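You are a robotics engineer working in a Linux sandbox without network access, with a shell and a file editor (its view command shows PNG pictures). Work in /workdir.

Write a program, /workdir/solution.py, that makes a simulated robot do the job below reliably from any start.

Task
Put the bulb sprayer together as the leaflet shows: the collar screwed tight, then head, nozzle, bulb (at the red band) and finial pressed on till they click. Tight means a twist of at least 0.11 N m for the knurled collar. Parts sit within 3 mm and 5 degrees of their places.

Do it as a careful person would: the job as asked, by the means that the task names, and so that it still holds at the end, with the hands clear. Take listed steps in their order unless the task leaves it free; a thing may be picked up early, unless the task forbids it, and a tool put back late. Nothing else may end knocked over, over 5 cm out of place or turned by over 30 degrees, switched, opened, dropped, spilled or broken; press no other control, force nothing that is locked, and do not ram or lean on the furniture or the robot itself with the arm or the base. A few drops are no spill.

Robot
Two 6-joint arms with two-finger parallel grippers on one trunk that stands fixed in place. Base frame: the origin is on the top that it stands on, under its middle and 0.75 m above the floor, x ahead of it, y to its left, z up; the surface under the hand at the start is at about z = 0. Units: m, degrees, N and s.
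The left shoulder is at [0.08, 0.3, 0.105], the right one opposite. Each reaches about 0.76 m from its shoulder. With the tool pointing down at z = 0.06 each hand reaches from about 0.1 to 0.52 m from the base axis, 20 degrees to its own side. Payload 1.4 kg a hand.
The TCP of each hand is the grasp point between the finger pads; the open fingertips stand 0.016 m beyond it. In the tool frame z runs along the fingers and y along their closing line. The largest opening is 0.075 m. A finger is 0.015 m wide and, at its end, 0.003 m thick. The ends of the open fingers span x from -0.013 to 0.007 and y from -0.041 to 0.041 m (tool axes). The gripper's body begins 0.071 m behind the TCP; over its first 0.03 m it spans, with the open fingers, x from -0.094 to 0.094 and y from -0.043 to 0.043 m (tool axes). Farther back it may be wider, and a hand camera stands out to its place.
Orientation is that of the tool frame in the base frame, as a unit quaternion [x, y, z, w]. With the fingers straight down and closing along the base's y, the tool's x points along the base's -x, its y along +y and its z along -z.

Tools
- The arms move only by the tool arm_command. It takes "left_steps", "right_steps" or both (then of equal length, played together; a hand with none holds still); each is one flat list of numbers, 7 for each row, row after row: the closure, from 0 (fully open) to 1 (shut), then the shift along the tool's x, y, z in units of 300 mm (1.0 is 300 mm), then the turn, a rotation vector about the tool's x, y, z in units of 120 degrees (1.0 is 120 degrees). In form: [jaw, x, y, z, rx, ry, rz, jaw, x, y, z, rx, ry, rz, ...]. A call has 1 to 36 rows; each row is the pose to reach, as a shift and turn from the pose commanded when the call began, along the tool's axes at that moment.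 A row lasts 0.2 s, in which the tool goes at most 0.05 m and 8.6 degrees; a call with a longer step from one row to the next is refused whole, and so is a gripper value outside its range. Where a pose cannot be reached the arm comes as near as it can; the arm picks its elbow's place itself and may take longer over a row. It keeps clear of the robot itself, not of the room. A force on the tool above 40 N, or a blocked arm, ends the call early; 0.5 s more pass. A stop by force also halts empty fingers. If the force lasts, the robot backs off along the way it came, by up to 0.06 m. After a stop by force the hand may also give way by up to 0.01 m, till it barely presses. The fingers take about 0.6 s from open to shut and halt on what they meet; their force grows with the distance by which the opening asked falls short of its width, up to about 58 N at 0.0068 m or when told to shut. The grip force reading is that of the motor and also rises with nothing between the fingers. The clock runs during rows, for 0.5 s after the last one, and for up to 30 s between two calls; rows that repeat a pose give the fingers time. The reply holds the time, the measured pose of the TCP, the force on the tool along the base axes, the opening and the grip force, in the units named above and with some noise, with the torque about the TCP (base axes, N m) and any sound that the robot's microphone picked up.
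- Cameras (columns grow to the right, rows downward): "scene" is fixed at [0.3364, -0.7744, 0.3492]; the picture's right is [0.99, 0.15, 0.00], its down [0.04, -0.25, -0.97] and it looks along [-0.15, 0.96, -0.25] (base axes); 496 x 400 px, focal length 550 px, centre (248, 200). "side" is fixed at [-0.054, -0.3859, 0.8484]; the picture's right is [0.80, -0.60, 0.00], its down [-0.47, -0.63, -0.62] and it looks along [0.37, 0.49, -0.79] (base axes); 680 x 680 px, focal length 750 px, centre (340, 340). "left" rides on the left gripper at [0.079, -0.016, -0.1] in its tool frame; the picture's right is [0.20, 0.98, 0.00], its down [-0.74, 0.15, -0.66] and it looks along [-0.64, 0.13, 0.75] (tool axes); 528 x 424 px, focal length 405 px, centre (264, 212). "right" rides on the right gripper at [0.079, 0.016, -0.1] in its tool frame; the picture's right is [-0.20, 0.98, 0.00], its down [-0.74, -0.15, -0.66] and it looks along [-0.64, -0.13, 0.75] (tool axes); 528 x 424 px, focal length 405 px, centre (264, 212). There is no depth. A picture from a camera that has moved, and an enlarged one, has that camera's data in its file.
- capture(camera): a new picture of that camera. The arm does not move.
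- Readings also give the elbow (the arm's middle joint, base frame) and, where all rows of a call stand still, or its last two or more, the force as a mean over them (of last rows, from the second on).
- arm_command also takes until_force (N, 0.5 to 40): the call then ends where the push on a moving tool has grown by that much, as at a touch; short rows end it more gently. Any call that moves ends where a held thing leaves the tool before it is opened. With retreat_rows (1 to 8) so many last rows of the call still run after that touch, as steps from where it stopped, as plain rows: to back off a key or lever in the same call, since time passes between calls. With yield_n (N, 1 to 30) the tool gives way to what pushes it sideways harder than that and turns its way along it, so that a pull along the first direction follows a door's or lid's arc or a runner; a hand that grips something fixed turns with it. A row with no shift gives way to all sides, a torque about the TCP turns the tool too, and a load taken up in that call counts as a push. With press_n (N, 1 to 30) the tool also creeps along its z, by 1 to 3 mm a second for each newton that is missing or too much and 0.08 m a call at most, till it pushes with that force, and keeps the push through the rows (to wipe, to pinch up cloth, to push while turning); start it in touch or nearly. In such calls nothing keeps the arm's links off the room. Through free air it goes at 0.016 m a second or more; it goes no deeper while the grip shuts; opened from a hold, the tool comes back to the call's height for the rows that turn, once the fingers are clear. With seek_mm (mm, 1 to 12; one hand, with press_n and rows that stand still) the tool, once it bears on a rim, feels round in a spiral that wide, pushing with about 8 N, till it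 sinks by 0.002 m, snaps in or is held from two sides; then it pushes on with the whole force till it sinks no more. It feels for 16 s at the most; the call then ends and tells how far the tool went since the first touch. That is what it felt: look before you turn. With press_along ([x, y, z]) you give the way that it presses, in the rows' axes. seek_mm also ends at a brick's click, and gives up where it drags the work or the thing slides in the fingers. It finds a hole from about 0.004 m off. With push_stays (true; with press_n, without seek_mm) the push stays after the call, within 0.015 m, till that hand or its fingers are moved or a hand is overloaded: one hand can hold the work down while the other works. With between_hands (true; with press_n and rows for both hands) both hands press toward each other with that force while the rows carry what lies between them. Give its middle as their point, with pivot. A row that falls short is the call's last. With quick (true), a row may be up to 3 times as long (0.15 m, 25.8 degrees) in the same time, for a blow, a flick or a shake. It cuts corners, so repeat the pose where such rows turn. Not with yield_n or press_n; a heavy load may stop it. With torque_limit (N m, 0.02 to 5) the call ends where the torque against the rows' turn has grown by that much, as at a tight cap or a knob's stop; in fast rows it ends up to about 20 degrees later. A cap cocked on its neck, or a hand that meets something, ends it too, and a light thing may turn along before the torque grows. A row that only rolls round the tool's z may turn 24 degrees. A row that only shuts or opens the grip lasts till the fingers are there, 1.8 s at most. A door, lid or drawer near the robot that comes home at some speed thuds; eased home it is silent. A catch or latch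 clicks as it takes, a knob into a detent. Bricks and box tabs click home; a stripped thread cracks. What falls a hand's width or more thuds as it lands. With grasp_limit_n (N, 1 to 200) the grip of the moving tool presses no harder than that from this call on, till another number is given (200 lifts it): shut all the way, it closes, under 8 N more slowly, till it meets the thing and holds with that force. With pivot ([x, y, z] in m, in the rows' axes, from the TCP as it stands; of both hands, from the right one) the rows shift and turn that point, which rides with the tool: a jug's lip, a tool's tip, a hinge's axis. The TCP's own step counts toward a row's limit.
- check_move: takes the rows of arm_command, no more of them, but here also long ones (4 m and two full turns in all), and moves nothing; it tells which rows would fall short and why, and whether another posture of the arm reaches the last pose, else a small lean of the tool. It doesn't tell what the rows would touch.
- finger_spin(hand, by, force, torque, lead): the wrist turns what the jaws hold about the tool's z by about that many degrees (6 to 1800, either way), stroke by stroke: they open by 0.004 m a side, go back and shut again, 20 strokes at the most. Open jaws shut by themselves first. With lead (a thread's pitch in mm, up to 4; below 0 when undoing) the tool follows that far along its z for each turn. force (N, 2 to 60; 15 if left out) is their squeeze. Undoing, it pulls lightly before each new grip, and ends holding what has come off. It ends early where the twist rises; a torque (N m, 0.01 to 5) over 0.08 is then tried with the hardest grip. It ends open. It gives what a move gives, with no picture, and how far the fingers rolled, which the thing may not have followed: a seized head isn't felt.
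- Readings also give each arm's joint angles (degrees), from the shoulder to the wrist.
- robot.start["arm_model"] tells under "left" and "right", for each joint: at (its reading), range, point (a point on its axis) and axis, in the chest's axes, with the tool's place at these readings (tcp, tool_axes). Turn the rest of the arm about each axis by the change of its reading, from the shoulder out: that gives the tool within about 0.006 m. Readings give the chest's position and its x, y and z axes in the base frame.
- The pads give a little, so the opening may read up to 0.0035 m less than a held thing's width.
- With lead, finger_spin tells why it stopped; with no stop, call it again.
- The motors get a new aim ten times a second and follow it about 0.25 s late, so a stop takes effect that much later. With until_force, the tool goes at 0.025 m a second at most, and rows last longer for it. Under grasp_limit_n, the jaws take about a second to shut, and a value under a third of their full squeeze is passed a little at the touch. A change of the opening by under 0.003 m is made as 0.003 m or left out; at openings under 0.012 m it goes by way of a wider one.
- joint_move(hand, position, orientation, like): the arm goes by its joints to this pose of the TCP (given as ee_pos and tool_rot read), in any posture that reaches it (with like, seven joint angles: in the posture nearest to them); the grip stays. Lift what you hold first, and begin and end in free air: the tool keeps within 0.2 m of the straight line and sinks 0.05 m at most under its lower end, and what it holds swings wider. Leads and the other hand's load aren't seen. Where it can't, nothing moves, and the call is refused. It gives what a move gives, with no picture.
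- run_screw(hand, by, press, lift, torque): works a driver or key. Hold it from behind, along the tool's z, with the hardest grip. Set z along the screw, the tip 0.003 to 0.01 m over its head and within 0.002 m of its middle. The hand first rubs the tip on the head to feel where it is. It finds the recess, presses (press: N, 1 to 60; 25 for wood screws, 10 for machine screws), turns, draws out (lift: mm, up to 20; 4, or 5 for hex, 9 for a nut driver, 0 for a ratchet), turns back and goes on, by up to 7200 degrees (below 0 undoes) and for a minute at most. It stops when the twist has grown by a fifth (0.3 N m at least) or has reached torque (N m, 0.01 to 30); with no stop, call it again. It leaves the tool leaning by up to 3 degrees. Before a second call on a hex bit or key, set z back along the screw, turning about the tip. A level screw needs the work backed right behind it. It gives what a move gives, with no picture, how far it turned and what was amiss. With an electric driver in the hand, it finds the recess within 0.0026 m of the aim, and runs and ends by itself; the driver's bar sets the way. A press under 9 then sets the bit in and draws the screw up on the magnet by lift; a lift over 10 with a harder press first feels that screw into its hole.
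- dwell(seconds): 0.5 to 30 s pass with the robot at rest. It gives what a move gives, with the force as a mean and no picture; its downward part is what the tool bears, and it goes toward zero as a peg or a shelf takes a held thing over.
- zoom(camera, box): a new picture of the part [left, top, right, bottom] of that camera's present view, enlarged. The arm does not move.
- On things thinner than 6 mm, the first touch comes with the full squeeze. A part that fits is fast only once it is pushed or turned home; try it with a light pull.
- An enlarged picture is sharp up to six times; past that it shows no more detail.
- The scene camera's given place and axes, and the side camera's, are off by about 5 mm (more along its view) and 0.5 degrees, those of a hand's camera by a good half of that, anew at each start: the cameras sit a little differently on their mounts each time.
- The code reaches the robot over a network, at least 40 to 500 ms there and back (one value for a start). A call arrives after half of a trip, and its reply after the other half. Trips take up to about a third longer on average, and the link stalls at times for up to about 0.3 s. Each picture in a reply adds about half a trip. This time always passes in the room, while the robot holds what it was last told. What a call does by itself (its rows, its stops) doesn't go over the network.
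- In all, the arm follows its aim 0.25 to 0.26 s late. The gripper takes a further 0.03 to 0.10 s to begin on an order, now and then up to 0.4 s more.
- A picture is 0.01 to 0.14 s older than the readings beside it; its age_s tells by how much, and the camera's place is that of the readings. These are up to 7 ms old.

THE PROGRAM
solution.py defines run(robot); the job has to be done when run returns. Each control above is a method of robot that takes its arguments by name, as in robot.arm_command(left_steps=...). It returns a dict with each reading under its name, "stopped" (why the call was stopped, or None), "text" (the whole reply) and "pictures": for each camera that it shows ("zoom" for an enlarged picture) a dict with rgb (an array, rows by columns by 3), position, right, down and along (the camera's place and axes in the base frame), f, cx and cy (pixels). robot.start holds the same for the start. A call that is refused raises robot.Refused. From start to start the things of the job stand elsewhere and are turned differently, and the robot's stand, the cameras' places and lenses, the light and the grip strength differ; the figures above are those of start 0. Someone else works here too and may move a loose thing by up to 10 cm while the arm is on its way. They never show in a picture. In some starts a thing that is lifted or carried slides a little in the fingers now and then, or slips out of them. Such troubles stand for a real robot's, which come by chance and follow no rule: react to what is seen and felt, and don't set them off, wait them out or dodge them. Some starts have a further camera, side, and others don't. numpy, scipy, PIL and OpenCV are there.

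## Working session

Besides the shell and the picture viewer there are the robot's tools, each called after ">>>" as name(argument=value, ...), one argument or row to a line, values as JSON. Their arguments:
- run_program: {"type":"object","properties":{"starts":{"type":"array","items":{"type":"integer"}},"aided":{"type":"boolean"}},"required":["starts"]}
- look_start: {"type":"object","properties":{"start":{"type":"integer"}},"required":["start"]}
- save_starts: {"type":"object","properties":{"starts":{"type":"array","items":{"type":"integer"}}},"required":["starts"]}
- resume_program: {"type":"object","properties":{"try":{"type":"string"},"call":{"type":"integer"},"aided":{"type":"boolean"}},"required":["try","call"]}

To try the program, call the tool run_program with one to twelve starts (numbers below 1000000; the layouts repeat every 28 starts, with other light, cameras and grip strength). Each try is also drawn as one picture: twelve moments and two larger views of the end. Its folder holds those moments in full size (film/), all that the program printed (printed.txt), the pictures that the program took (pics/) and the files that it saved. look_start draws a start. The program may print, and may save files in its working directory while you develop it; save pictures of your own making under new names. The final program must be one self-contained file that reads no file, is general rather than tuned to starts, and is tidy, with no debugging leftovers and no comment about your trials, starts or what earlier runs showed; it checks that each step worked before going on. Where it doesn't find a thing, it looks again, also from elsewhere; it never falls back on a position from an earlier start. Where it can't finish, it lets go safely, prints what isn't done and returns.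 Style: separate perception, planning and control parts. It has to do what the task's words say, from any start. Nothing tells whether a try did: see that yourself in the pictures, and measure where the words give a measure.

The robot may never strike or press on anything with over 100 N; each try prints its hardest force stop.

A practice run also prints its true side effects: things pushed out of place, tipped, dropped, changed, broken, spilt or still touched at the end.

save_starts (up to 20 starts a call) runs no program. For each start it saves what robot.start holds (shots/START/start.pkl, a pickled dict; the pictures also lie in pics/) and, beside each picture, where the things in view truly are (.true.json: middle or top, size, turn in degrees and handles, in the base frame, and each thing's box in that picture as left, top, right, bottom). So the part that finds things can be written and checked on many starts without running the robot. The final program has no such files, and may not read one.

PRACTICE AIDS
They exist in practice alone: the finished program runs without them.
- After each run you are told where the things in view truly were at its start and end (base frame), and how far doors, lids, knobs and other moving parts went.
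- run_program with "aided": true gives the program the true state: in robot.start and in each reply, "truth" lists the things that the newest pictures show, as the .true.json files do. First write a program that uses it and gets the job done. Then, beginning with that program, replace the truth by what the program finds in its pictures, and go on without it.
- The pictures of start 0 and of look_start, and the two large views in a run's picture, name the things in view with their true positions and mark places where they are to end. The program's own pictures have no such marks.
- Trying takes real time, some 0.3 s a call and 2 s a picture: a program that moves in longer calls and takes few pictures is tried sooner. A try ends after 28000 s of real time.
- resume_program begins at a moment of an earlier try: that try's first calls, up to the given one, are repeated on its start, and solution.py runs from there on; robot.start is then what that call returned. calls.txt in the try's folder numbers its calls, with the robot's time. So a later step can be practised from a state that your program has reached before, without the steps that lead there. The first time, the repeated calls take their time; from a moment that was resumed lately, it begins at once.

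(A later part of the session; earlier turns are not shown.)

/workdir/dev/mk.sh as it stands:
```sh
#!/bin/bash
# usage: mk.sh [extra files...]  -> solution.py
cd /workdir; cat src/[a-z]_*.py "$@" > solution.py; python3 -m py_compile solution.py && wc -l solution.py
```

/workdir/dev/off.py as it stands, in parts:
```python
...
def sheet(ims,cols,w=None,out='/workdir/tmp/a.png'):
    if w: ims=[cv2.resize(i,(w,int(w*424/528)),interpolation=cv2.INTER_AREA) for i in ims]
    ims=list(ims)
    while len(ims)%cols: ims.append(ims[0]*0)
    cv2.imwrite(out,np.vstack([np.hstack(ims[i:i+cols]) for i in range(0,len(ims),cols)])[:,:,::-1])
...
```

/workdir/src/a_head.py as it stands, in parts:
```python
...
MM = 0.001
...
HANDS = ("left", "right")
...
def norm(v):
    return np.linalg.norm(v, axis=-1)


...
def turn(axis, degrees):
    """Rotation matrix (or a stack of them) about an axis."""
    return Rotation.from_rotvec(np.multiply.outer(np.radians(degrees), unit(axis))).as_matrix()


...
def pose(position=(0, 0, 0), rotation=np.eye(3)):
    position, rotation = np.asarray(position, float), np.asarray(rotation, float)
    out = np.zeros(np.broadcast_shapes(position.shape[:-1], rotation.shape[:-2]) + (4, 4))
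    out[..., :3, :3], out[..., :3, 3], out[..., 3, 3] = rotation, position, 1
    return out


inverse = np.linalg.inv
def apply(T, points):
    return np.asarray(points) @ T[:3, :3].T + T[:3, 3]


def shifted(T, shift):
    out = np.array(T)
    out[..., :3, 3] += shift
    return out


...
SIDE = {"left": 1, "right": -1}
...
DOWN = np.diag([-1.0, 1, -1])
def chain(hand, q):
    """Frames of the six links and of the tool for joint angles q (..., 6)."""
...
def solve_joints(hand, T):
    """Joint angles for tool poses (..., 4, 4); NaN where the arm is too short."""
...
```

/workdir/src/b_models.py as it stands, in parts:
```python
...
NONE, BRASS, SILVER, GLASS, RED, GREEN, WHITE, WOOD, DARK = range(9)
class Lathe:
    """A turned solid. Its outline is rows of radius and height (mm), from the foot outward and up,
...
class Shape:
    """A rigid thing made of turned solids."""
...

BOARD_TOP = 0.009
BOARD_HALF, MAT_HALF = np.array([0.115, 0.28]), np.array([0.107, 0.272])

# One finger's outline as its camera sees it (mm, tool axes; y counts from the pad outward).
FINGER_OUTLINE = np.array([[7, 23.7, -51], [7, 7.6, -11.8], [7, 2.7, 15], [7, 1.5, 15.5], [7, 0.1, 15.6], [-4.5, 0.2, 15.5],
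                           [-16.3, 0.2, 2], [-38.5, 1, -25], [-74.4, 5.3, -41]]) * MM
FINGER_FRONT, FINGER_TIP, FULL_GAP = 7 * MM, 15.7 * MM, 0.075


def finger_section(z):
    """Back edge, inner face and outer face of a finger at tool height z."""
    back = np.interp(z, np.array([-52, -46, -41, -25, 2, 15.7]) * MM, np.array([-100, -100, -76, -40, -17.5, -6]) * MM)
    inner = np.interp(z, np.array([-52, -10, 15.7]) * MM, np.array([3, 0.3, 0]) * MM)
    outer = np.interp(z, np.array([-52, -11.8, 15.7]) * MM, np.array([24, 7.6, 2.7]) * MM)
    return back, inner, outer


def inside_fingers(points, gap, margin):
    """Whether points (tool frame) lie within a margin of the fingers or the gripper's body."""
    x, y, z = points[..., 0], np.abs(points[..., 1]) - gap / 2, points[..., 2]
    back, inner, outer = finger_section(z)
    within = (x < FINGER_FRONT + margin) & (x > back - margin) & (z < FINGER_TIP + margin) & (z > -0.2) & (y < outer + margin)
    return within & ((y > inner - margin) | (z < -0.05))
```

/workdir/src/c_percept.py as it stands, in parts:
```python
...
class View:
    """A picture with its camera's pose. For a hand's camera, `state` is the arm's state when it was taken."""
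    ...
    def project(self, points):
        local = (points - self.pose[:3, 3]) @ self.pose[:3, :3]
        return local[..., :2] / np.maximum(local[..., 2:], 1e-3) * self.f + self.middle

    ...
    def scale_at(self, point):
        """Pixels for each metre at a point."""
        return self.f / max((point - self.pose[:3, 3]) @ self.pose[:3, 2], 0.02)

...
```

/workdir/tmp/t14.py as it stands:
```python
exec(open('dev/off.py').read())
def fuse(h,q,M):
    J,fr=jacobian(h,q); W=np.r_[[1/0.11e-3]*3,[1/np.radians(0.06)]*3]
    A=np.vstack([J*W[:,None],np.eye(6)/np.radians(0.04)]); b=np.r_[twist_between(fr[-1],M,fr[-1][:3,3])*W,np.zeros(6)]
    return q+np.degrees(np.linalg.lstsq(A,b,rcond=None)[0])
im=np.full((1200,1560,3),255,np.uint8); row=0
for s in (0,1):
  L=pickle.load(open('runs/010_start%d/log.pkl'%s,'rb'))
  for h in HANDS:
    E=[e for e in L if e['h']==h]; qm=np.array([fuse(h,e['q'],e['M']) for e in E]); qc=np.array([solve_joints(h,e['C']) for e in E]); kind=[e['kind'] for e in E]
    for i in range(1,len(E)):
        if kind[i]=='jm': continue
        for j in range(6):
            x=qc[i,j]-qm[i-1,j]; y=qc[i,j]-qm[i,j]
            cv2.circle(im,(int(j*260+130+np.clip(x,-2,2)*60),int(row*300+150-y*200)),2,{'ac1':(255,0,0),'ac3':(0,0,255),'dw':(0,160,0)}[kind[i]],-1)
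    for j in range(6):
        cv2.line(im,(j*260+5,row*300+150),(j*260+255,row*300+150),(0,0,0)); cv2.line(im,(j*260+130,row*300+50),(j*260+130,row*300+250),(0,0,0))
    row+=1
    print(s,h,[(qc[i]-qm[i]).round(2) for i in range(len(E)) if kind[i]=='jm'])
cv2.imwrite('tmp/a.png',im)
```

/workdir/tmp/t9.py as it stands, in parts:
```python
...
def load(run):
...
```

View /workdir/tmp/a.png

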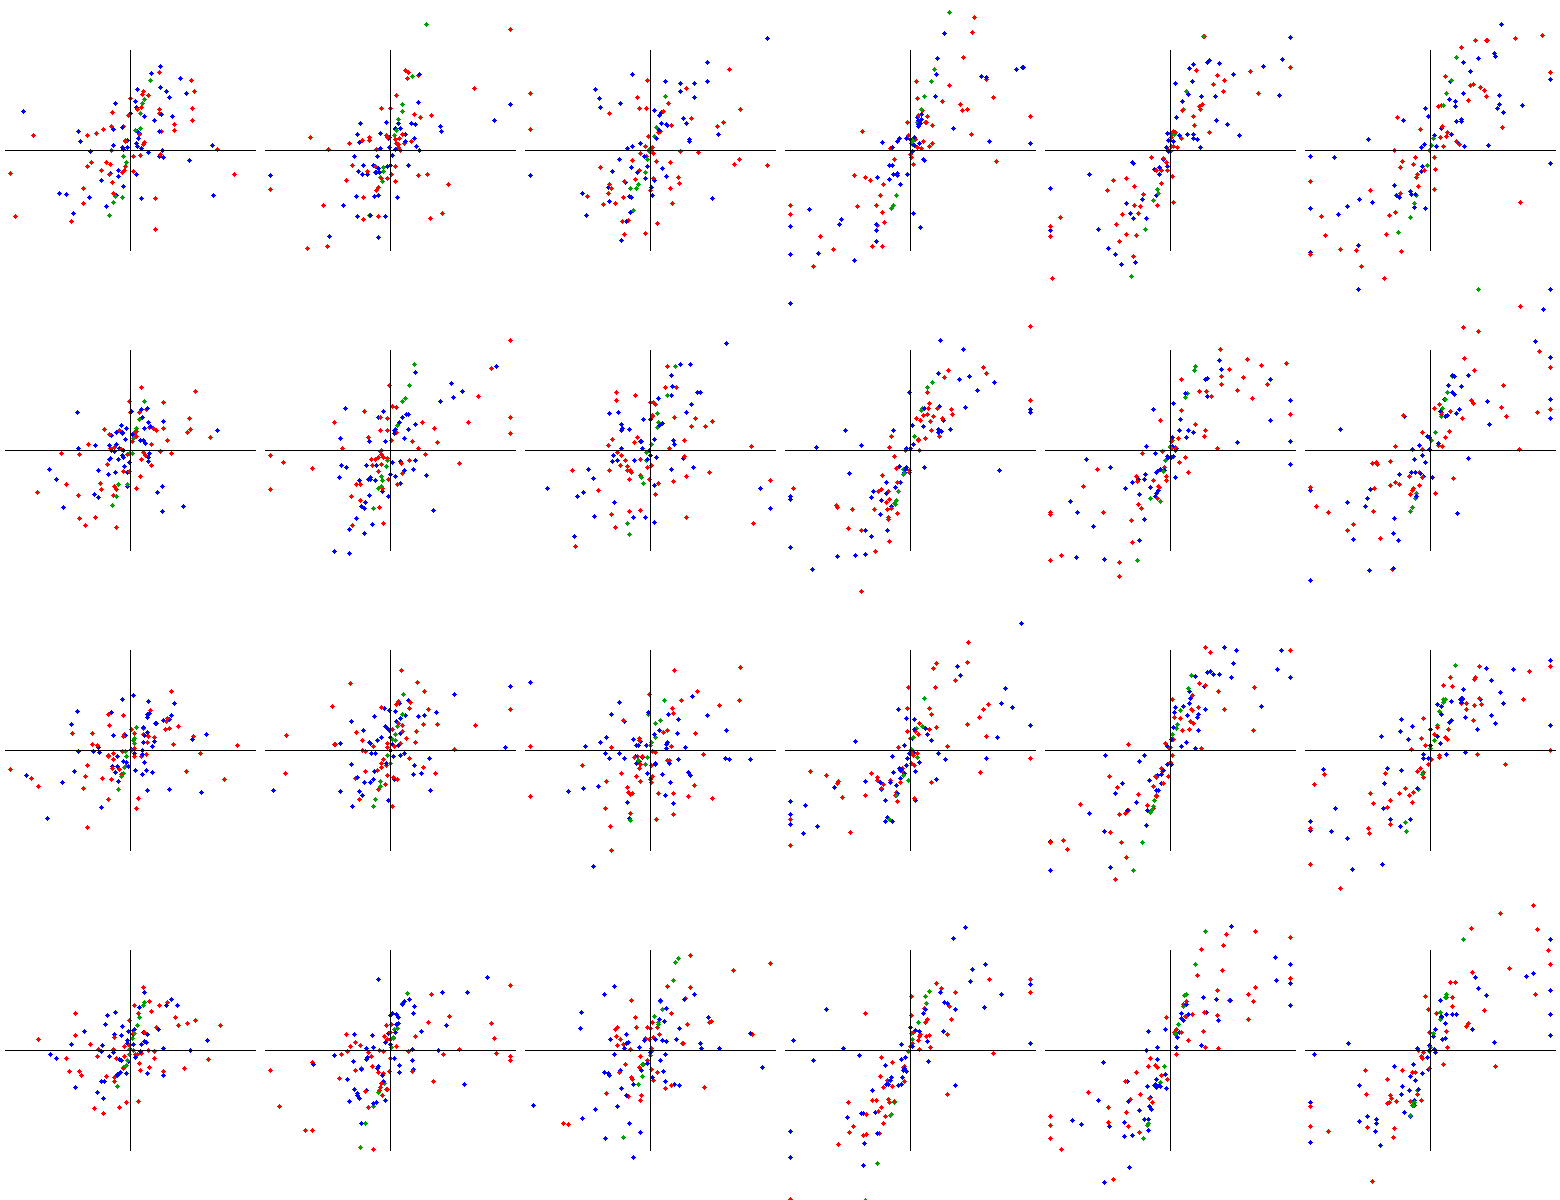

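```bash
cd /workdir; cat >> tmp/t14.py <<'EOF'
for s in (0,1):
  L=pickle.load(open('runs/010_start%d/log.pkl'%s,'rb'))
  for h in HANDS:
    E=[e for e in L if e['h']==h]; err=np.array([(e['M']-e['C'])[:3,3]*1000 for e in E]); mv=np.array([np.zeros(3)]+[(b['C']-a['C'])[:3,3]*1000 for a,b in zip(E,E[1:])]); kind=np.array([e['kind'] for e in E])
    print(s,h,err.mean(0),err.std(0),'ac1',err[kind=='ac1'].std(0),'ac3',err[kind=='ac3'].std(0),'autocorr',[(np.corrcoef(err[1:,k],err[:-1,k])[0,1]).round(2) for k in range(3)],'vs move',[(np.corrcoef(err[:,k],mv[:,k])[0,1]).round(2) for k in range(3)])
for e,m,k,ee in list(zip(err,mv,kind,E))[:41]: print(k,m.round(1),e.round(1),ee['F'],(solve_joints(h,ee['C'])-fuse(h,ee['q'],ee['M'])).round(2))
EOF
python3 tmp/t14.py | tail -45
```

```text
0 left [ 0.103   0.1239 -0.1186] [1.0391 0.8682 0.8556] ac1 [1.0593 0.9093 0.9389] ac3 [1.0184 0.8238 0.76  ] autocorr [np.float64(0.34), np.float64(0.5), np.float64(0.52)] vs move [np.float64(-0.38), np.float64(-0.27), np.float64(-0.47)]
0 right [-0.0898 -0.0589 -0.1453] [0.816  0.8888 0.6815] ac1 [0.8592 0.7938 0.7393] ac3 [0.7575 0.9487 0.6402] autocorr [np.float64(0.46), np.float64(0.37), np.float64(0.18)] vs move [np.float64(-0.18), np.float64(-0.37), np.float64(-0.46)]
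1 left [-0.1742  0.0963 -0.1089] [0.7688 0.7354 0.6876] ac1 [0.7783 0.7205 0.7175] ac3 [0.7529 0.7275 0.663 ] autocorr [np.float64(0.24), np.float64(0.45), np.float64(0.26)] vs move [np.float64(-0.35), np.float64(-0.36), np.float64(-0.49)]
1 right [-0.0906 -0.1175 -0.1778] [0.7561 0.839  0.7495] ac1 [0.7329 0.8014 0.7289] ac3 [0.7578 0.8383 0.7518] autocorr [np.float64(0.44), np.float64(0.35), np.float64(0.32)] vs move [np.float64(-0.29), np.float64(-0.4), np.float64(-0.47)]
jm [0. 0. 0.] [-0.7  0.6 -0.5] [4.5, 2.3, 1.8] [-0.09 -0.12  0.   -0.04  0.22  0.04]
ac1 [ 2.2 14.3 -0.7] [-0.8 -1.7 -0.8] [-0.5, -1.9, -0.8] [ 0.05  0.29 -0.44  0.05 -0.16 -0.01]
dw [0. 0. 0.] [-0.7 -1.7 -0.8] [-1.2, -1.9, -0.5] [ 0.06  0.28 -0.44  0.05 -0.16 -0.01]
ac1 [-4.1 -3.6 -1.4] [ 0.7 -0.4 -1.3] [-1.2, -1.6, -2.0] [ 0.03  0.09 -0.37  0.43 -0.18  0.16]
ac1 [ 0.7 -3.3  0.8] [-0.5  0.5 -0.9] [-1.6, -1.6, -2.8] [-0.16  0.35 -0.54  0.56  0.01  0.05]
ac3 [-0.4  0.9 -4.3] [-0.5 -0.5 -0.3] [-1.2, -1.6, -2.5] [ 0.15  0.17 -0.23  0.08  0.36  0.43]
ac3 [-1.1 -3.9 -0.3] [0.7 0.9 0. ] [-0.2, 0.9, 0.6] [-0.13 -0.04  0.05  0.22 -0.25 -0.44]
ac3 [ 1.1  1.9 -0.6] [-0.1 -0.3  0.3] [-2.8, -2.3, -1.8] [ 0.02 -0.2   0.24 -0.33 -0.04 -0.23]
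ac1 [ 2.4  1.6 -8.2] [-0.6 -0.6  0.7] [-0.9, 0.5, 1.3] [-0.11  0.36 -0.17  0.01 -0.26 -0.26]
ac1 [2.3 0.1 1. ] [-0.5  0.  -0.1] [-4.7, -2.8, -3.0] [-0.24 -0.05  0.01 -0.1  -0.19  0.18]
ac1 [-0.4 -0.6  2.9] [ 0.2 -0.8 -0.3] [3.5, 3.4, 2.1] [ 0.13 -0.03 -0.05 -0.05 -0.    0.13]
ac3 [-9.2 -8.7 -0.9] [1.4 1.1 0.1] [4.0, 2.9, 1.7] [ 0.16 -0.4   0.4  -0.02  0.28  0.28]
dw [0. 0. 0.] [1.3 1.  0.1] [3.4, 1.9, -0.3] [ 0.16 -0.37  0.35 -0.01  0.28  0.28]
ac3 [4.4 2.4 2.8] [-0.1 -0.8  0.1] [3.0, 4.2, 1.6] [ 0.03 -0.09  0.11 -0.25 -0.11  0.09]
ac3 [ 1.5 -2.5  0.5] [ 0.2 -0.4 -0. ] [0.0, 0.0, 1.3] [ 0.    0.05 -0.05  0.03 -0.15 -0.  ]
ac1 [7.3 2.9 5.2] [-0.5  0.6 -0.2] [1.7, 2.3, 2.1] [-0.16 -0.25  0.19 -0.2  -0.15 -0.46]
ac1 [-2.5 -3.8 -2.3] [ 1.   0.7 -0.2] [2.7, 3.3, 0.8] [-0.01 -0.23  0.16  0.11 -0.13 -0.18]
ac1 [-2.3  2.1  2.6] [ 1.2 -0.8 -1.6] [-1.7, -2.0, -2.4] [ 0.04 -0.2  -0.17  0.23 -0.43  0.  ]
ac3 [-2.3  4.7 -6.7] [-0.  -0.3  0.3] [-1.7, -0.6, 0.6] [-0.13  0.    0.08 -0.15 -0.38 -0.41]
ac3 [0.7 2.7 2.2] [0.2 0.4 0. ] [-2.5, -2.7, -2.0] [-0.29 -0.23  0.25 -0.18 -0.38  0.13]
ac3 [-0.3 -1.1  0.2] [-0.   0.2 -0.4] [3.2, 4.0, 2.2] [ 0.02  0.07 -0.15  0.21  0.17  0.39]
ac1 [  0.5 -10.9   1. ] [-1.3  0.7  0.3] [-2.4, -2.6, -2.8] [-0.21  0.22 -0.13  0.03  0.22  0.18]
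dw [0. 0. 0.] [-1.1  0.7  0.4] [-2.0, -1.8, -1.2] [-0.18  0.23 -0.13  0.08  0.22  0.15]
ac1 [2.3 6.6 6.4] [-0.8 -1.   0.6] [-0.1, 0.7, -2.0] [-0.16 -0.15  0.28 -0.58 -0.37 -0.25]
ac1 [ 1.3  0.6 -2. ] [-1.1 -0.7  0.8] [0.6, 1.0, 1.0] [ 0.08  0.13  0.05 -0.34  0.18  0.1 ]
ac3 [ 4.   4.3 -6.5] [-0.2 -1.  -0. ] [-4.5, -2.2, -1.6] [-0.03 -0.05  0.05 -0.26 -0.29 -0.04]
ac3 [-2.8  7.   1.3] [-0.1 -1.3  0.6] [3.2, 0.4, 2.0] [ 0.12 -0.01  0.14 -0.38 -0.08  0.09]
ac3 [ 0.4 -0.7  4.6] [-0.1 -0.6 -0.3] [2.9, 3.2, 1.2] [ 0.18 -0.02 -0.03 -0.08  0.23  0.08]
ac1 [-2.6 -1.4 -0.3] [ 0.8 -0.4  0.1] [3.3, 2.8, 3.0] [ 0.09  0.18 -0.14  0.24 -0.06  0.37]
ac1 [-1.6 -3.2  1.5] [0.6 0.9 0.3] [1.4, 1.4, 1.0] [ 0.04 -0.06  0.14  0.09  0.19  0.07]
ac1 [-0.1 -1.3 -0.7] [0.1 0.4 0.7] [3.5, 3.0, 1.5] [ 0.1   0.07  0.11 -0.04  0.26  0.17]
ac3 [-1.4 -3.2  3.7] [-0.9  0.4 -0.5] [2.8, 2.5, 0.0] [ 0.24 -0.28  0.14 -0.26  0.59 -0.2 ]
dw [0. 0. 0.] [-0.9  0.4 -0.5] [2.0, 1.8, 0.7] [ 0.24 -0.28  0.14 -0.26  0.59 -0.2 ]
ac3 [ 0.9  4.2 -0.4] [-1.4 -0.5 -0.2] [-1.9, -2.3, -0.5] [ 0.13 -0.12  0.06 -0.41  0.4  -0.01]
ac3 [-0.7 -1.   0. ] [-1. -0. -0.] [2.5, 1.6, 0.5] [-0.04 -0.01 -0.01 -0.16  0.25  0.26]
ac1 [-0.6 -4.   5.9] [-0.2  1.1 -1.5] [0.3, 0.5, -1.6] [ 0.   -0.26 -0.11  0.21  0.25 -0.33]
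ac1 [ 3.   4.9 -1.3] [-0.8 -0.9  0.2] [0.3, 0.0, -0.3] [ 0.    0.    0.04 -0.32 -0.05 -0.12]
ac1 [-0.1 -0.8 -0.6] [-1.2 -0.8 -0.5] [2.2, 3.6, 2.0] [ 0.1   0.04 -0.16 -0.17  0.23 -0.  ]
ac3 [ 0.7 -1.1 -3.8] [ 0.8 -1.1 -0.4] [-3.5, -2.7, -3.3] [ 0.05  0.32 -0.37  0.35 -0.21  0.6 ]
ac3 [ 0.7 -4.4  0.1] [-0.7  1.  -0.8] [2.1, 2.3, 0.9] [-0.26 -0.11 -0.07  0.08  0.01 -0.07]
ac3 [ 1.4 -2.4 -1.3] [-1.3  0.6  0.2] [2.9, 2.8, 2.2] [-0.16  0.02  0.03 -0.19  0.17 -0.26]
```

```bash
cd /workdir; cat > dev/x1.py <<'EOF'
import time,pickle
np.set_printoptions(precision=1,suppress=True,linewidth=170)
def rd(r,h): return pose(r[h+'_ee_pos'],Rotation.from_quat(r[h+'_tool_rot']).as_matrix())
def rows(M,P,jaw):
    out=[]
    for T in P:
        D=inverse(M)@T; out+=[jaw,*(D[:3,3]/0.3),*(np.degrees(Rotation.from_matrix(D[:3,:3]).as_rotvec())/120)]
    return [float(x) for x in out]
def run(robot):
    C={}
    for h in HANDS:
        s=SIDE[h]; p,a,b,c=((0.24,0.13,0.15),-40,-20,0)
        C[h]=pose(np.array(p)*[1,s,1],turn(Z,a*s)@turn(Y,b)@turn(X,-c*s)@DOWN)
        r=robot.joint_move(hand=h,position=[float(x) for x in C[h][:3,3]],orientation=[float(x) for x in Rotation.from_matrix(C[h][:3,:3]).as_quat()])
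    for name,d,n,cnt in [('zero',0,1,8),('zero5',0,5,4),('0.3',0.3,1,10),('1',1,1,10),('3in6',3,6,8),('up3',-3,1,8)]:
        for k in range(cnt):
            kw={}
            for h in HANDS:
                kw[h+'_steps']=rows(C[h],[shifted(C[h],-Z*d*MM*(i+1)/n) for i in range(n)],0); C[h]=shifted(C[h],-Z*d*MM)
            r=robot.arm_command(**kw); print(name,*[x for h in HANDS for x in ((rd(r,h)-C[h])[:3,3]*1000,np.array(r[h+'_ft_force']))])
EOF
dev/mk.sh dev/x1.py
```

```text
777 solution.py
```

>>> run_program(
  starts=[0],
  aided=true,
)

```text
start 0: the program ran to its end; ended at 52 s after 50 calls; force stops 0; side effects: none; picture: runs/011_start0/film.png
truly, at the start (base frame, m): cut glass flacon middle [0.268, 0.074, 0.048], turned -116.0 degrees; fluted neck ring middle [0.282, 0.304, 0.013], turned -62.0 degrees; dip tube middle [0.306, 0.242, 0.052], turned -89.0 degrees; knurled collar middle [0.318, 0.152, 0.017], turned -89.0 degrees; spray head middle [0.263, -0.111, 0.017], turned 100.0 degrees; spray nozzle middle [0.225, -0.191, 0.023], turned 167.0 degrees; netted bulb middle [0.335, -0.161, 0.029], turned 93.0 degrees; enamel finial middle [0.18, 0.274, 0.017], turned -1.0 degrees; sprayer leaflet middle [0.523, -0.052, 0.133], turned -88.0 degrees; sprayer kit board middle [0.266, 0.021, 0.036], turned -89.0 degrees
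truly, at the end (base frame, m): cut glass flacon middle [0.301, -0.003, 0.048], turned -115.0 degrees; fluted neck ring middle [0.282, 0.304, 0.013], turned -62.0 degrees; dip tube middle [0.306, 0.242, 0.052], turned -89.0 degrees; knurled collar middle [0.318, 0.152, 0.017], turned -89.0 degrees; spray head middle [0.263, -0.111, 0.017], turned 100.0 degrees; spray nozzle middle [0.225, -0.191, 0.023], turned 168.0 degrees; netted bulb middle [0.335, -0.161, 0.029], turned 93.0 degrees; enamel finial middle [0.18, 0.274, 0.017], turned -1.0 degrees; sprayer kit board middle [0.266, 0.021, 0.036], turned -89.0 degrees; sprayer leaflet middle [0.523, -0.052, 0.133], turned -88.0 degrees
 0.8 1.2]
0.3 [-0.6 -0.7  0.2] [ 0.6  0.3 -0.1] [-0.8  0.  -0.3] [1.7 0.8 2.2]
0.3 [-0.7 -1.   0.5] [-0.8  1.  -1.3] [-0.4 -0.1  0. ] [-0.3 -0.7 -0.4]
0.3 [-0.9 -0.9  0.3] [0.8 0.7 2.2] [-0.7 -0.1 -0.9] [0.4 1.3 2.2]
0.3 [-1.3 -1.2 -0.2] [1.1 0.1 1.7] [-0.7 -0.1 -0.6] [2.1 1.2 1.8]
0.3 [-1.6 -0.8 -0.7] [ 1.4 -1.3  2.9] [-0.8 -0.7 -0.1] [1.  1.8 1.8]
0.3 [-1.7 -0.8 -0.5] [ 1.7 -1.   1.3] [-0.9 -0.6  0.2] [1.  2.  1.9]
0.3 [-1.3 -0.4 -0.2] [ 1.2 -1.1  0.4] [-1.  -0.6  0.5] [1.1 2.2 2.5]
0.3 [-1.7 -0.4 -0. ] [ 1.8 -2.1  1.4] [-1.  -0.6  0.7] [1.6 2.5 2. ]
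0.3 [-1.5  0.5  0.2] [ 3.1 -2.1  3.2] [-1.  -0.6  1. ] [1.4 2.4 0.8]
0.3 [-2.   0.1 -0.3] [ 3.  -2.2  2.7] [-1.5  0.   1.1] [ 1.2 -0.2  0.5]
1 [-1.6  0.6 -0.7] [ 1.7 -2.2  2.3] [-0.6  0.   0.5] [0.5 0.7 1.6]
1 [-1.9 -0.4  0.3] [ 0.9 -0.3  1.9] [-1.5 -1.1  0.7] [1.7 1.9 3.4]
1 [-2.  -0.4  1.3] [ 1.4 -0.4  1.5] [-1.6 -0.9 -0.1] [3.4 3.5 2.7]
1 [-1.4  0.2  1.2] [ 0.8 -0.1  1.2] [-0.8 -0.8 -0. ] [0.1 1.7 1.8]
1 [-1.1  0.2  1.1] [ 0.8 -1.5  2. ] [-1.2 -0.4  0.2] [2.2 1.  3.3]
1 [-1.1  0.3  2. ] [-0.1 -1.3  2. ] [-0.6 -0.5  0.3] [-1.   0.1  1.5]
1 [-1.6  0.3  0.9] [ 1.4 -1.3  3. ] [-0.9  0.4  1. ] [ 0.1 -0.2  1.7]
1 [-1.8  0.5  1. ] [ 2.1 -3.1  1.7] [-0.8  0.3  1.4] [0.1 0.7 2.4]
1 [-1.   0.2  1.3] [ 1.  -1.2  2.1] [-0.9  0.   0.6] [2.2 1.5 1.5]
1 [-1.9  0.1  1.1] [ 2.3 -1.8  2. ] [-1.   0.   0.5] [2.4 1.6 1.9]
3in6 [-1.   0.4  0.2] [ 2.7 -1.4  1.7] [-1.  -0.2  0.4] [ 0.8 -0.2  1.5]
3in6 [-1.2 -0.4  0.6] [ 0.8 -1.   1.6] [-0.8 -0.8 -0.2] [1.5 0.9 1.2]
3in6 [-1.6 -0.6  0.6] [ 1.5 -0.4  0.1] [-0.8 -0.4 -0.1] [1.7 2.1 2.8]
3in6 [-0.2 -0.8  1.5] [ 0.3 -0.2  2.1] [-1.  -0.6 -0.1] [1.3 1.4 2. ]
3in6 [-1.5  0.1  0.4] [ 2.8 -1.2  2.5] [-0.9  0.1  1.2] [0.7 1.3 2. ]
3in6 [-0.3 -1.2  0.7] [ 1.2 -0.2  1.8] [-1.  -0.7  0.5] [2.  2.6 1.4]
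3in6 [-0.1 -1.4  1.5] [ 1.9 -1.6  3.1] [0.  0.2 0.5] [0.4 0.  2.8]
3in6 [-0.9 -0.4  0.6] [ 2.4 -2.6  1.9] [-0.9 -0.4  0.9] [3.  2.4 2.2]
up3 [ 0.5 -0.9 -0.2] [-0.4 -1.  -2.5] [-0.1  0.1  0.1] [ 0.6 -0.8 -2.2]
up3 [ 1.2 -0.7 -0.9] [-0.1 -0.2 -2.4] [ 0.4 -0.1 -0.7] [ 0.1  0.2 -2.8]
up3 [ 0.9 -1.4 -0.7] [-0.8  1.4 -2.9] [ 0.   0.3 -0.3] [-1.8 -0.8 -3.1]
up3 [ 0.9 -1.9 -0.5] [-1.   2.3 -3.9] [ 0.3  0.5 -0. ] [-1.3 -1.4 -3.7]
up3 [ 0.9 -1.6  0.9] [-1.   1.3 -2.1] [0.9 0.8 0.3] [-2.5 -2.  -2.6]
up3 [ 0.7 -1.  -0. ] [-1.7  1.3 -3. ] [0.5 1.1 0.3] [-1.6 -2.  -3.1]
up3 [ 1.2 -1.   0.6] [-2.7  3.1 -3. ] [1.2 0.6 0.9] [-2.  -1.4 -2.8]
up3 [ 1.2 -0.8 -0.2] [-2.4  1.8 -2.5] [0.7 0.2 0.7] [-1.  -1.1 -2.8]
```

```bash
cd /workdir; cat runs/011_start0/printed.txt
```

```text
zero [-0.5 -1.   0.1] [ 2.2 -2.   1.5] [-0.6  0.1 -0.3] [1.  1.5 1.5]
zero [-0.5 -1.   0.1] [ 2.5 -2.   2.1] [-0.6  0.1 -0.3] [1.4 1.7 1.4]
zero [-0.5 -0.9  0.1] [ 2.  -2.6  2.4] [-0.6  0.  -0.4] [2.9 1.  1.8]
zero [-0.6 -0.9  0. ] [ 1.4 -2.9  0.9] [-0.6  0.  -0.4] [1.9 0.9 2.1]
zero [-0.6 -0.9  0. ] [ 1.8 -2.   1.2] [-0.6  0.  -0.4] [2.  1.8 0.5]
zero [-0.6 -0.9  0. ] [ 0.9 -1.6  1.6] [-0.6  0.  -0.4] [2.4 1.6 1.8]
zero [-0.6 -0.9  0. ] [ 1.7 -1.8  0. ] [-0.6  0.  -0.4] [1.9 1.5 1.7]
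zero [-0.6 -0.9  0. ] [ 1.5 -2.1  1.6] [-0.6  0.  -0.4] [1.8 0.5 1.3]
zero5 [-0.6 -0.8  0. ] [ 2.6 -1.3  0.3] [-0.6  0.  -0.4] [1.2 0.3 1.5]
zero5 [-0.6 -0.8  0. ] [ 2.1 -1.1  1.2] [-0.7 -0.1 -0.5] [1.  2.1 1. ]
zero5 [-0.6 -0.8 -0.1] [ 0.5 -1.6  0.9] [-0.7 -0.1 -0.5] [1.5 1.8 1. ]
zero5 [-0.6 -0.8 -0.1] [ 0.8 -0.8  0.7] [-0.7 -0.1 -0.5] [0.6 0.8 1.2]
0.3 [-0.6 -0.7  0.2] [ 0.6  0.3 -0.1] [-0.8  0.  -0.3] [1.7 0.8 2.2]
0.3 [-0.7 -1.   0.5] [-0.8  1.  -1.3] [-0.4 -0.1  0. ] [-0.3 -0.7 -0.4]
0.3 [-0.9 -0.9  0.3] [0.8 0.7 2.2] [-0.7 -0.1 -0.9] [0.4 1.3 2.2]
0.3 [-1.3 -1.2 -0.2] [1.1 0.1 1.7] [-0.7 -0.1 -0.6] [2.1 1.2 1.8]
0.3 [-1.6 -0.8 -0.7] [ 1.4 -1.3  2.9] [-0.8 -0.7 -0.1] [1.  1.8 1.8]
0.3 [-1.7 -0.8 -0.5] [ 1.7 -1.   1.3] [-0.9 -0.6  0.2] [1.  2.  1.9]
0.3 [-1.3 -0.4 -0.2] [ 1.2 -1.1  0.4] [-1.  -0.6  0.5] [1.1 2.2 2.5]
0.3 [-1.7 -0.4 -0. ] [ 1.8 -2.1  1.4] [-1.  -0.6  0.7] [1.6 2.5 2. ]
0.3 [-1.5  0.5  0.2] [ 3.1 -2.1  3.2] [-1.  -0.6  1. ] [1.4 2.4 0.8]
0.3 [-2.   0.1 -0.3] [ 3.  -2.2  2.7] [-1.5  0.   1.1] [ 1.2 -0.2  0.5]
1 [-1.6  0.6 -0.7] [ 1.7 -2.2  2.3] [-0.6  0.   0.5] [0.5 0.7 1.6]
1 [-1.9 -0.4  0.3] [ 0.9 -0.3  1.9] [-1.5 -1.1  0.7] [1.7 1.9 3.4]
1 [-2.  -0.4  1.3] [ 1.4 -0.4  1.5] [-1.6 -0.9 -0.1] [3.4 3.5 2.7]
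1 [-1.4  0.2  1.2] [ 0.8 -0.1  1.2] [-0.8 -0.8 -0. ] [0.1 1.7 1.8]
1 [-1.1  0.2  1.1] [ 0.8 -1.5  2. ] [-1.2 -0.4  0.2] [2.2 1.  3.3]
1 [-1.1  0.3  2. ] [-0.1 -1.3  2. ] [-0.6 -0.5  0.3] [-1.   0.1  1.5]
1 [-1.6  0.3  0.9] [ 1.4 -1.3  3. ] [-0.9  0.4  1. ] [ 0.1 -0.2  1.7]
1 [-1.8  0.5  1. ] [ 2.1 -3.1  1.7] [-0.8  0.3  1.4] [0.1 0.7 2.4]
1 [-1.   0.2  1.3] [ 1.  -1.2  2.1] [-0.9  0.   0.6] [2.2 1.5 1.5]
1 [-1.9  0.1  1.1] [ 2.3 -1.8  2. ] [-1.   0.   0.5] [2.4 1.6 1.9]
3in6 [-1.   0.4  0.2] [ 2.7 -1.4  1.7] [-1.  -0.2  0.4] [ 0.8 -0.2  1.5]
3in6 [-1.2 -0.4  0.6] [ 0.8 -1.   1.6] [-0.8 -0.8 -0.2] [1.5 0.9 1.2]
3in6 [-1.6 -0.6  0.6] [ 1.5 -0.4  0.1] [-0.8 -0.4 -0.1] [1.7 2.1 2.8]
3in6 [-0.2 -0.8  1.5] [ 0.3 -0.2  2.1] [-1.  -0.6 -0.1] [1.3 1.4 2. ]
3in6 [-1.5  0.1  0.4] [ 2.8 -1.2  2.5] [-0.9  0.1  1.2] [0.7 1.3 2. ]
3in6 [-0.3 -1.2  0.7] [ 1.2 -0.2  1.8] [-1.  -0.7  0.5] [2.  2.6 1.4]
3in6 [-0.1 -1.4  1.5] [ 1.9 -1.6  3.1] [0.  0.2 0.5] [0.4 0.  2.8]
3in6 [-0.9 -0.4  0.6] [ 2.4 -2.6  1.9] [-0.9 -0.4  0.9] [3.  2.4 2.2]
up3 [ 0.5 -0.9 -0.2] [-0.4 -1.  -2.5] [-0.1  0.1  0.1] [ 0.6 -0.8 -2.2]
up3 [ 1.2 -0.7 -0.9] [-0.1 -0.2 -2.4] [ 0.4 -0.1 -0.7] [ 0.1  0.2 -2.8]
up3 [ 0.9 -1.4 -0.7] [-0.8  1.4 -2.9] [ 0.   0.3 -0.3] [-1.8 -0.8 -3.1]
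up3 [ 0.9 -1.9 -0.5] [-1.   2.3 -3.9] [ 0.3  0.5 -0. ] [-1.3 -1.4 -3.7]
up3 [ 0.9 -1.6  0.9] [-1.   1.3 -2.1] [0.9 0.8 0.3] [-2.5 -2.  -2.6]
up3 [ 0.7 -1.  -0. ] [-1.7  1.3 -3. ] [0.5 1.1 0.3] [-1.6 -2.  -3.1]
up3 [ 1.2 -1.   0.6] [-2.7  3.1 -3. ] [1.2 0.6 0.9] [-2.  -1.4 -2.8]
up3 [ 1.2 -0.8 -0.2] [-2.4  1.8 -2.5] [0.7 0.2 0.7] [-1.  -1.1 -2.8]
```

```bash
cd /workdir
python3 - <<'EOF'
s=open('/workdir/src/b_models.py').read()
a=s.index("BOARD_TOP = ")
s=s[:a]+'''BOARD_TOP = 0.009
BOARD_HALF, MAT_HALF = np.array([0.115, 0.28]), np.array([0.107, 0.272])


def box_distance(points, low, high):
    beyond = np.maximum(np.asarray(low) - points, points - np.asarray(high))
    return norm(np.maximum(beyond, 0)) + np.minimum(beyond.max(-1), 0)


def box_points(low, high, spacing):
    """Points on the faces of a box."""
    grid = np.stack(np.meshgrid(*(np.linspace(a, b, 2 + int((b - a) / spacing)) for a, b in zip(low, high))), -1).reshape(-1, 3)
    return grid[box_distance(grid, low, high) > -1e-6]


def balls(points, radius=0.0):
    return np.column_stack([points, np.broadcast_to(radius, len(points))])


# The tube's stand and the two cradles, as boxes (mm) from the middle of the board's top.
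STAND = Shape(Lathe([(5.5, 56, WOOD), (13, 56, WOOD), (13, 63, WOOD), (5.5, 63, WOOD)], pose(np.array([45, 220, 0]) * MM)))
FIXTURES = [np.vstack([box_points(np.array(low) * MM, np.array(high) * MM, 3.5 * MM) for low, high in boxes]) for boxes in (
    [((42, 207, 0), (48, 213, 56)), ((42, 227, 0), (48, 233, 56)), ((33, 208, 56), (57, 232, 63))],
    [((-55, -219, 0), (-35, -205, 11))], [((54, -163, 0), (76, -155, 17))], [((50, -210, 0), (80, -184, 6))])]

# One finger's outline as its camera sees it (mm, tool axes; y counts from the pad outward).
FINGER_OUTLINE = np.array([[7, 23.7, -51], [7, 7.6, -11.8], [7, 2.7, 15], [7, 1.5, 15.5], [7, 0.1, 15.6], [-4.5, 0.2, 15.5],
                           [-16.3, 0.2, 2], [-38.5, 1, -25], [-74.4, 5.3, -41]]) * MM
FINGER_FRONT, FINGER_TIP, FINGER_ROOT, FULL_GAP = 7 * MM, 15.7 * MM, -0.071, 0.075
FINGER_BACK = np.array([[-100, -76, -40, -17, -5], [-46, -41, -25, 2, 15.7]]) * MM
FINGER_THICKNESS = np.array([[-52, -11.8, 15.7], [24, 7.6, 2.7]]) * MM
PALM = np.array([[-100, -48, -105], [12, 48, -58]]) * MM


def finger_distance(points, gap):
    """About how far points (tool frame) lie from the fingers."""
    x, y, z = points[..., 0], np.abs(points[..., 1]) - gap / 2, points[..., 2]
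    below = (z - np.interp(x, *FINGER_BACK)) * np.where(x < FINGER_BACK[0, -1], 0.66, 1)
    beyond = np.stack([np.maximum(x - FINGER_FRONT, FINGER_BACK[0, 0] - x), np.maximum(-y, y - np.interp(z, *FINGER_THICKNESS)),
                       np.maximum(below, FINGER_ROOT - z)], -1)
    return norm(np.maximum(beyond, 0)) + np.minimum(beyond.max(-1), 0)


def finger_points(gap):
    """Points on both fingers (tool frame), close together at the tips."""
    rows = []
    for z in np.array([15.7, 11, 6, 0, -6, -12, -19, -26, -34, -42, -50]) * MM:
        back = np.interp(z, *FINGER_BACK[::-1])
        for x in np.linspace(back, FINGER_FRONT, 3 if z > -0.02 else 5):
            rows += [(x, side * (gap / 2 + y), z) for side in (1, -1) for y in (0, np.interp(z, *FINGER_THICKNESS))]
    return np.array(rows)


def arm_balls(hand):
    """Balls that cover an arm behind its palm: the link that carries each, and its centre and radius."""
    rods = [(0, (0, 0, -70), (0, 0, 0), 55, 2), (1, (0, 0, 60), (0, 0, 264), 43, 5), (2, (30, 0, 50), (245, 0, 60), 37, 6),
            (3, (0, 0, -74), (60, 0, -74), 38, 2), (3, (45, 0, -25), (45, 0, -25), 36, 1), (6, (-44, 0, -135), (-44, 0, -105), 38, 2),
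            (6, (5, 0, -115), (60, -12 * SIDE[hand], -115), 14, 4), (6, (88, -16 * SIDE[hand], -110), (88, -16 * SIDE[hand], -110), 24, 1)]
    rows = np.vstack([np.column_stack([np.full(count, link), np.linspace(a, b, count) * MM, np.full(count, radius * MM)])
                      for link, a, b, radius, count in rods])
    return rows[:, 0].astype(int), rows[:, 1:4], rows[:, 4]


ARM_BALLS = {hand: arm_balls(hand) for hand in HANDS}
MAST = np.array([[0, 0, 0.02, 0.06], [-0.01, 0, 0.08, 0.05], [-0.04, 0, 0.14, 0.04], [-0.07, 0, 0.2, 0.04]])


def ball_centres(hand, frames):
    """Centres (..., ball, 3) of an arm's balls for its link frames."""
    links, centres, _ = ARM_BALLS[hand]
    T = np.stack(frames, -3)[..., links, :, :]
    return np.einsum("...kij,kj->...ki", T[..., :3, :3], centres) + T[..., :3, 3]


'''
open('/workdir/src/b_models.py','w').write(s)
EOF
cat > tmp/t15.py <<'EOF'
exec(open('dev/off.py').read())
ims=[]
for s,cam in ((0,'side'),(0,'scene'),(9,'scene'),(2,'side')):
    st=pickle.load(open('shots/%d/start.pkl'%s,'rb')); v=View(st['pictures'][cam]); k=800/v.size[0]; im=cv2.resize(v.rgb,None,fx=k,fy=k)
    def circ(B,col):
        for b in B:
            u=(v.project(b[:3])+.5)*k; cv2.circle(im,(int(u[0]),int(u[1])),max(1,int(b[3]*v.scale_at(b[:3])*k)),col,1,cv2.LINE_AA)
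    for h in HANDS:
        fr=chain(h,np.delete(st[h+'_joint angles'],2)); circ(balls(ball_centres(h,fr),ARM_BALLS[h][2]),(0,255,0))
        circ(balls(apply(fr[-1],finger_points(0.075))),(255,0,0)); circ(balls(apply(fr[-1],box_points(*PALM,0.02))),(0,255,255))
    circ(MAST,(255,255,0))
    ims.append(np.pad(im,((0,800-im.shape[0]),(0,0),(0,0))))
sheet(ims,2)
EOF
python3 tmp/t15.py
```

```text
(no output)
```

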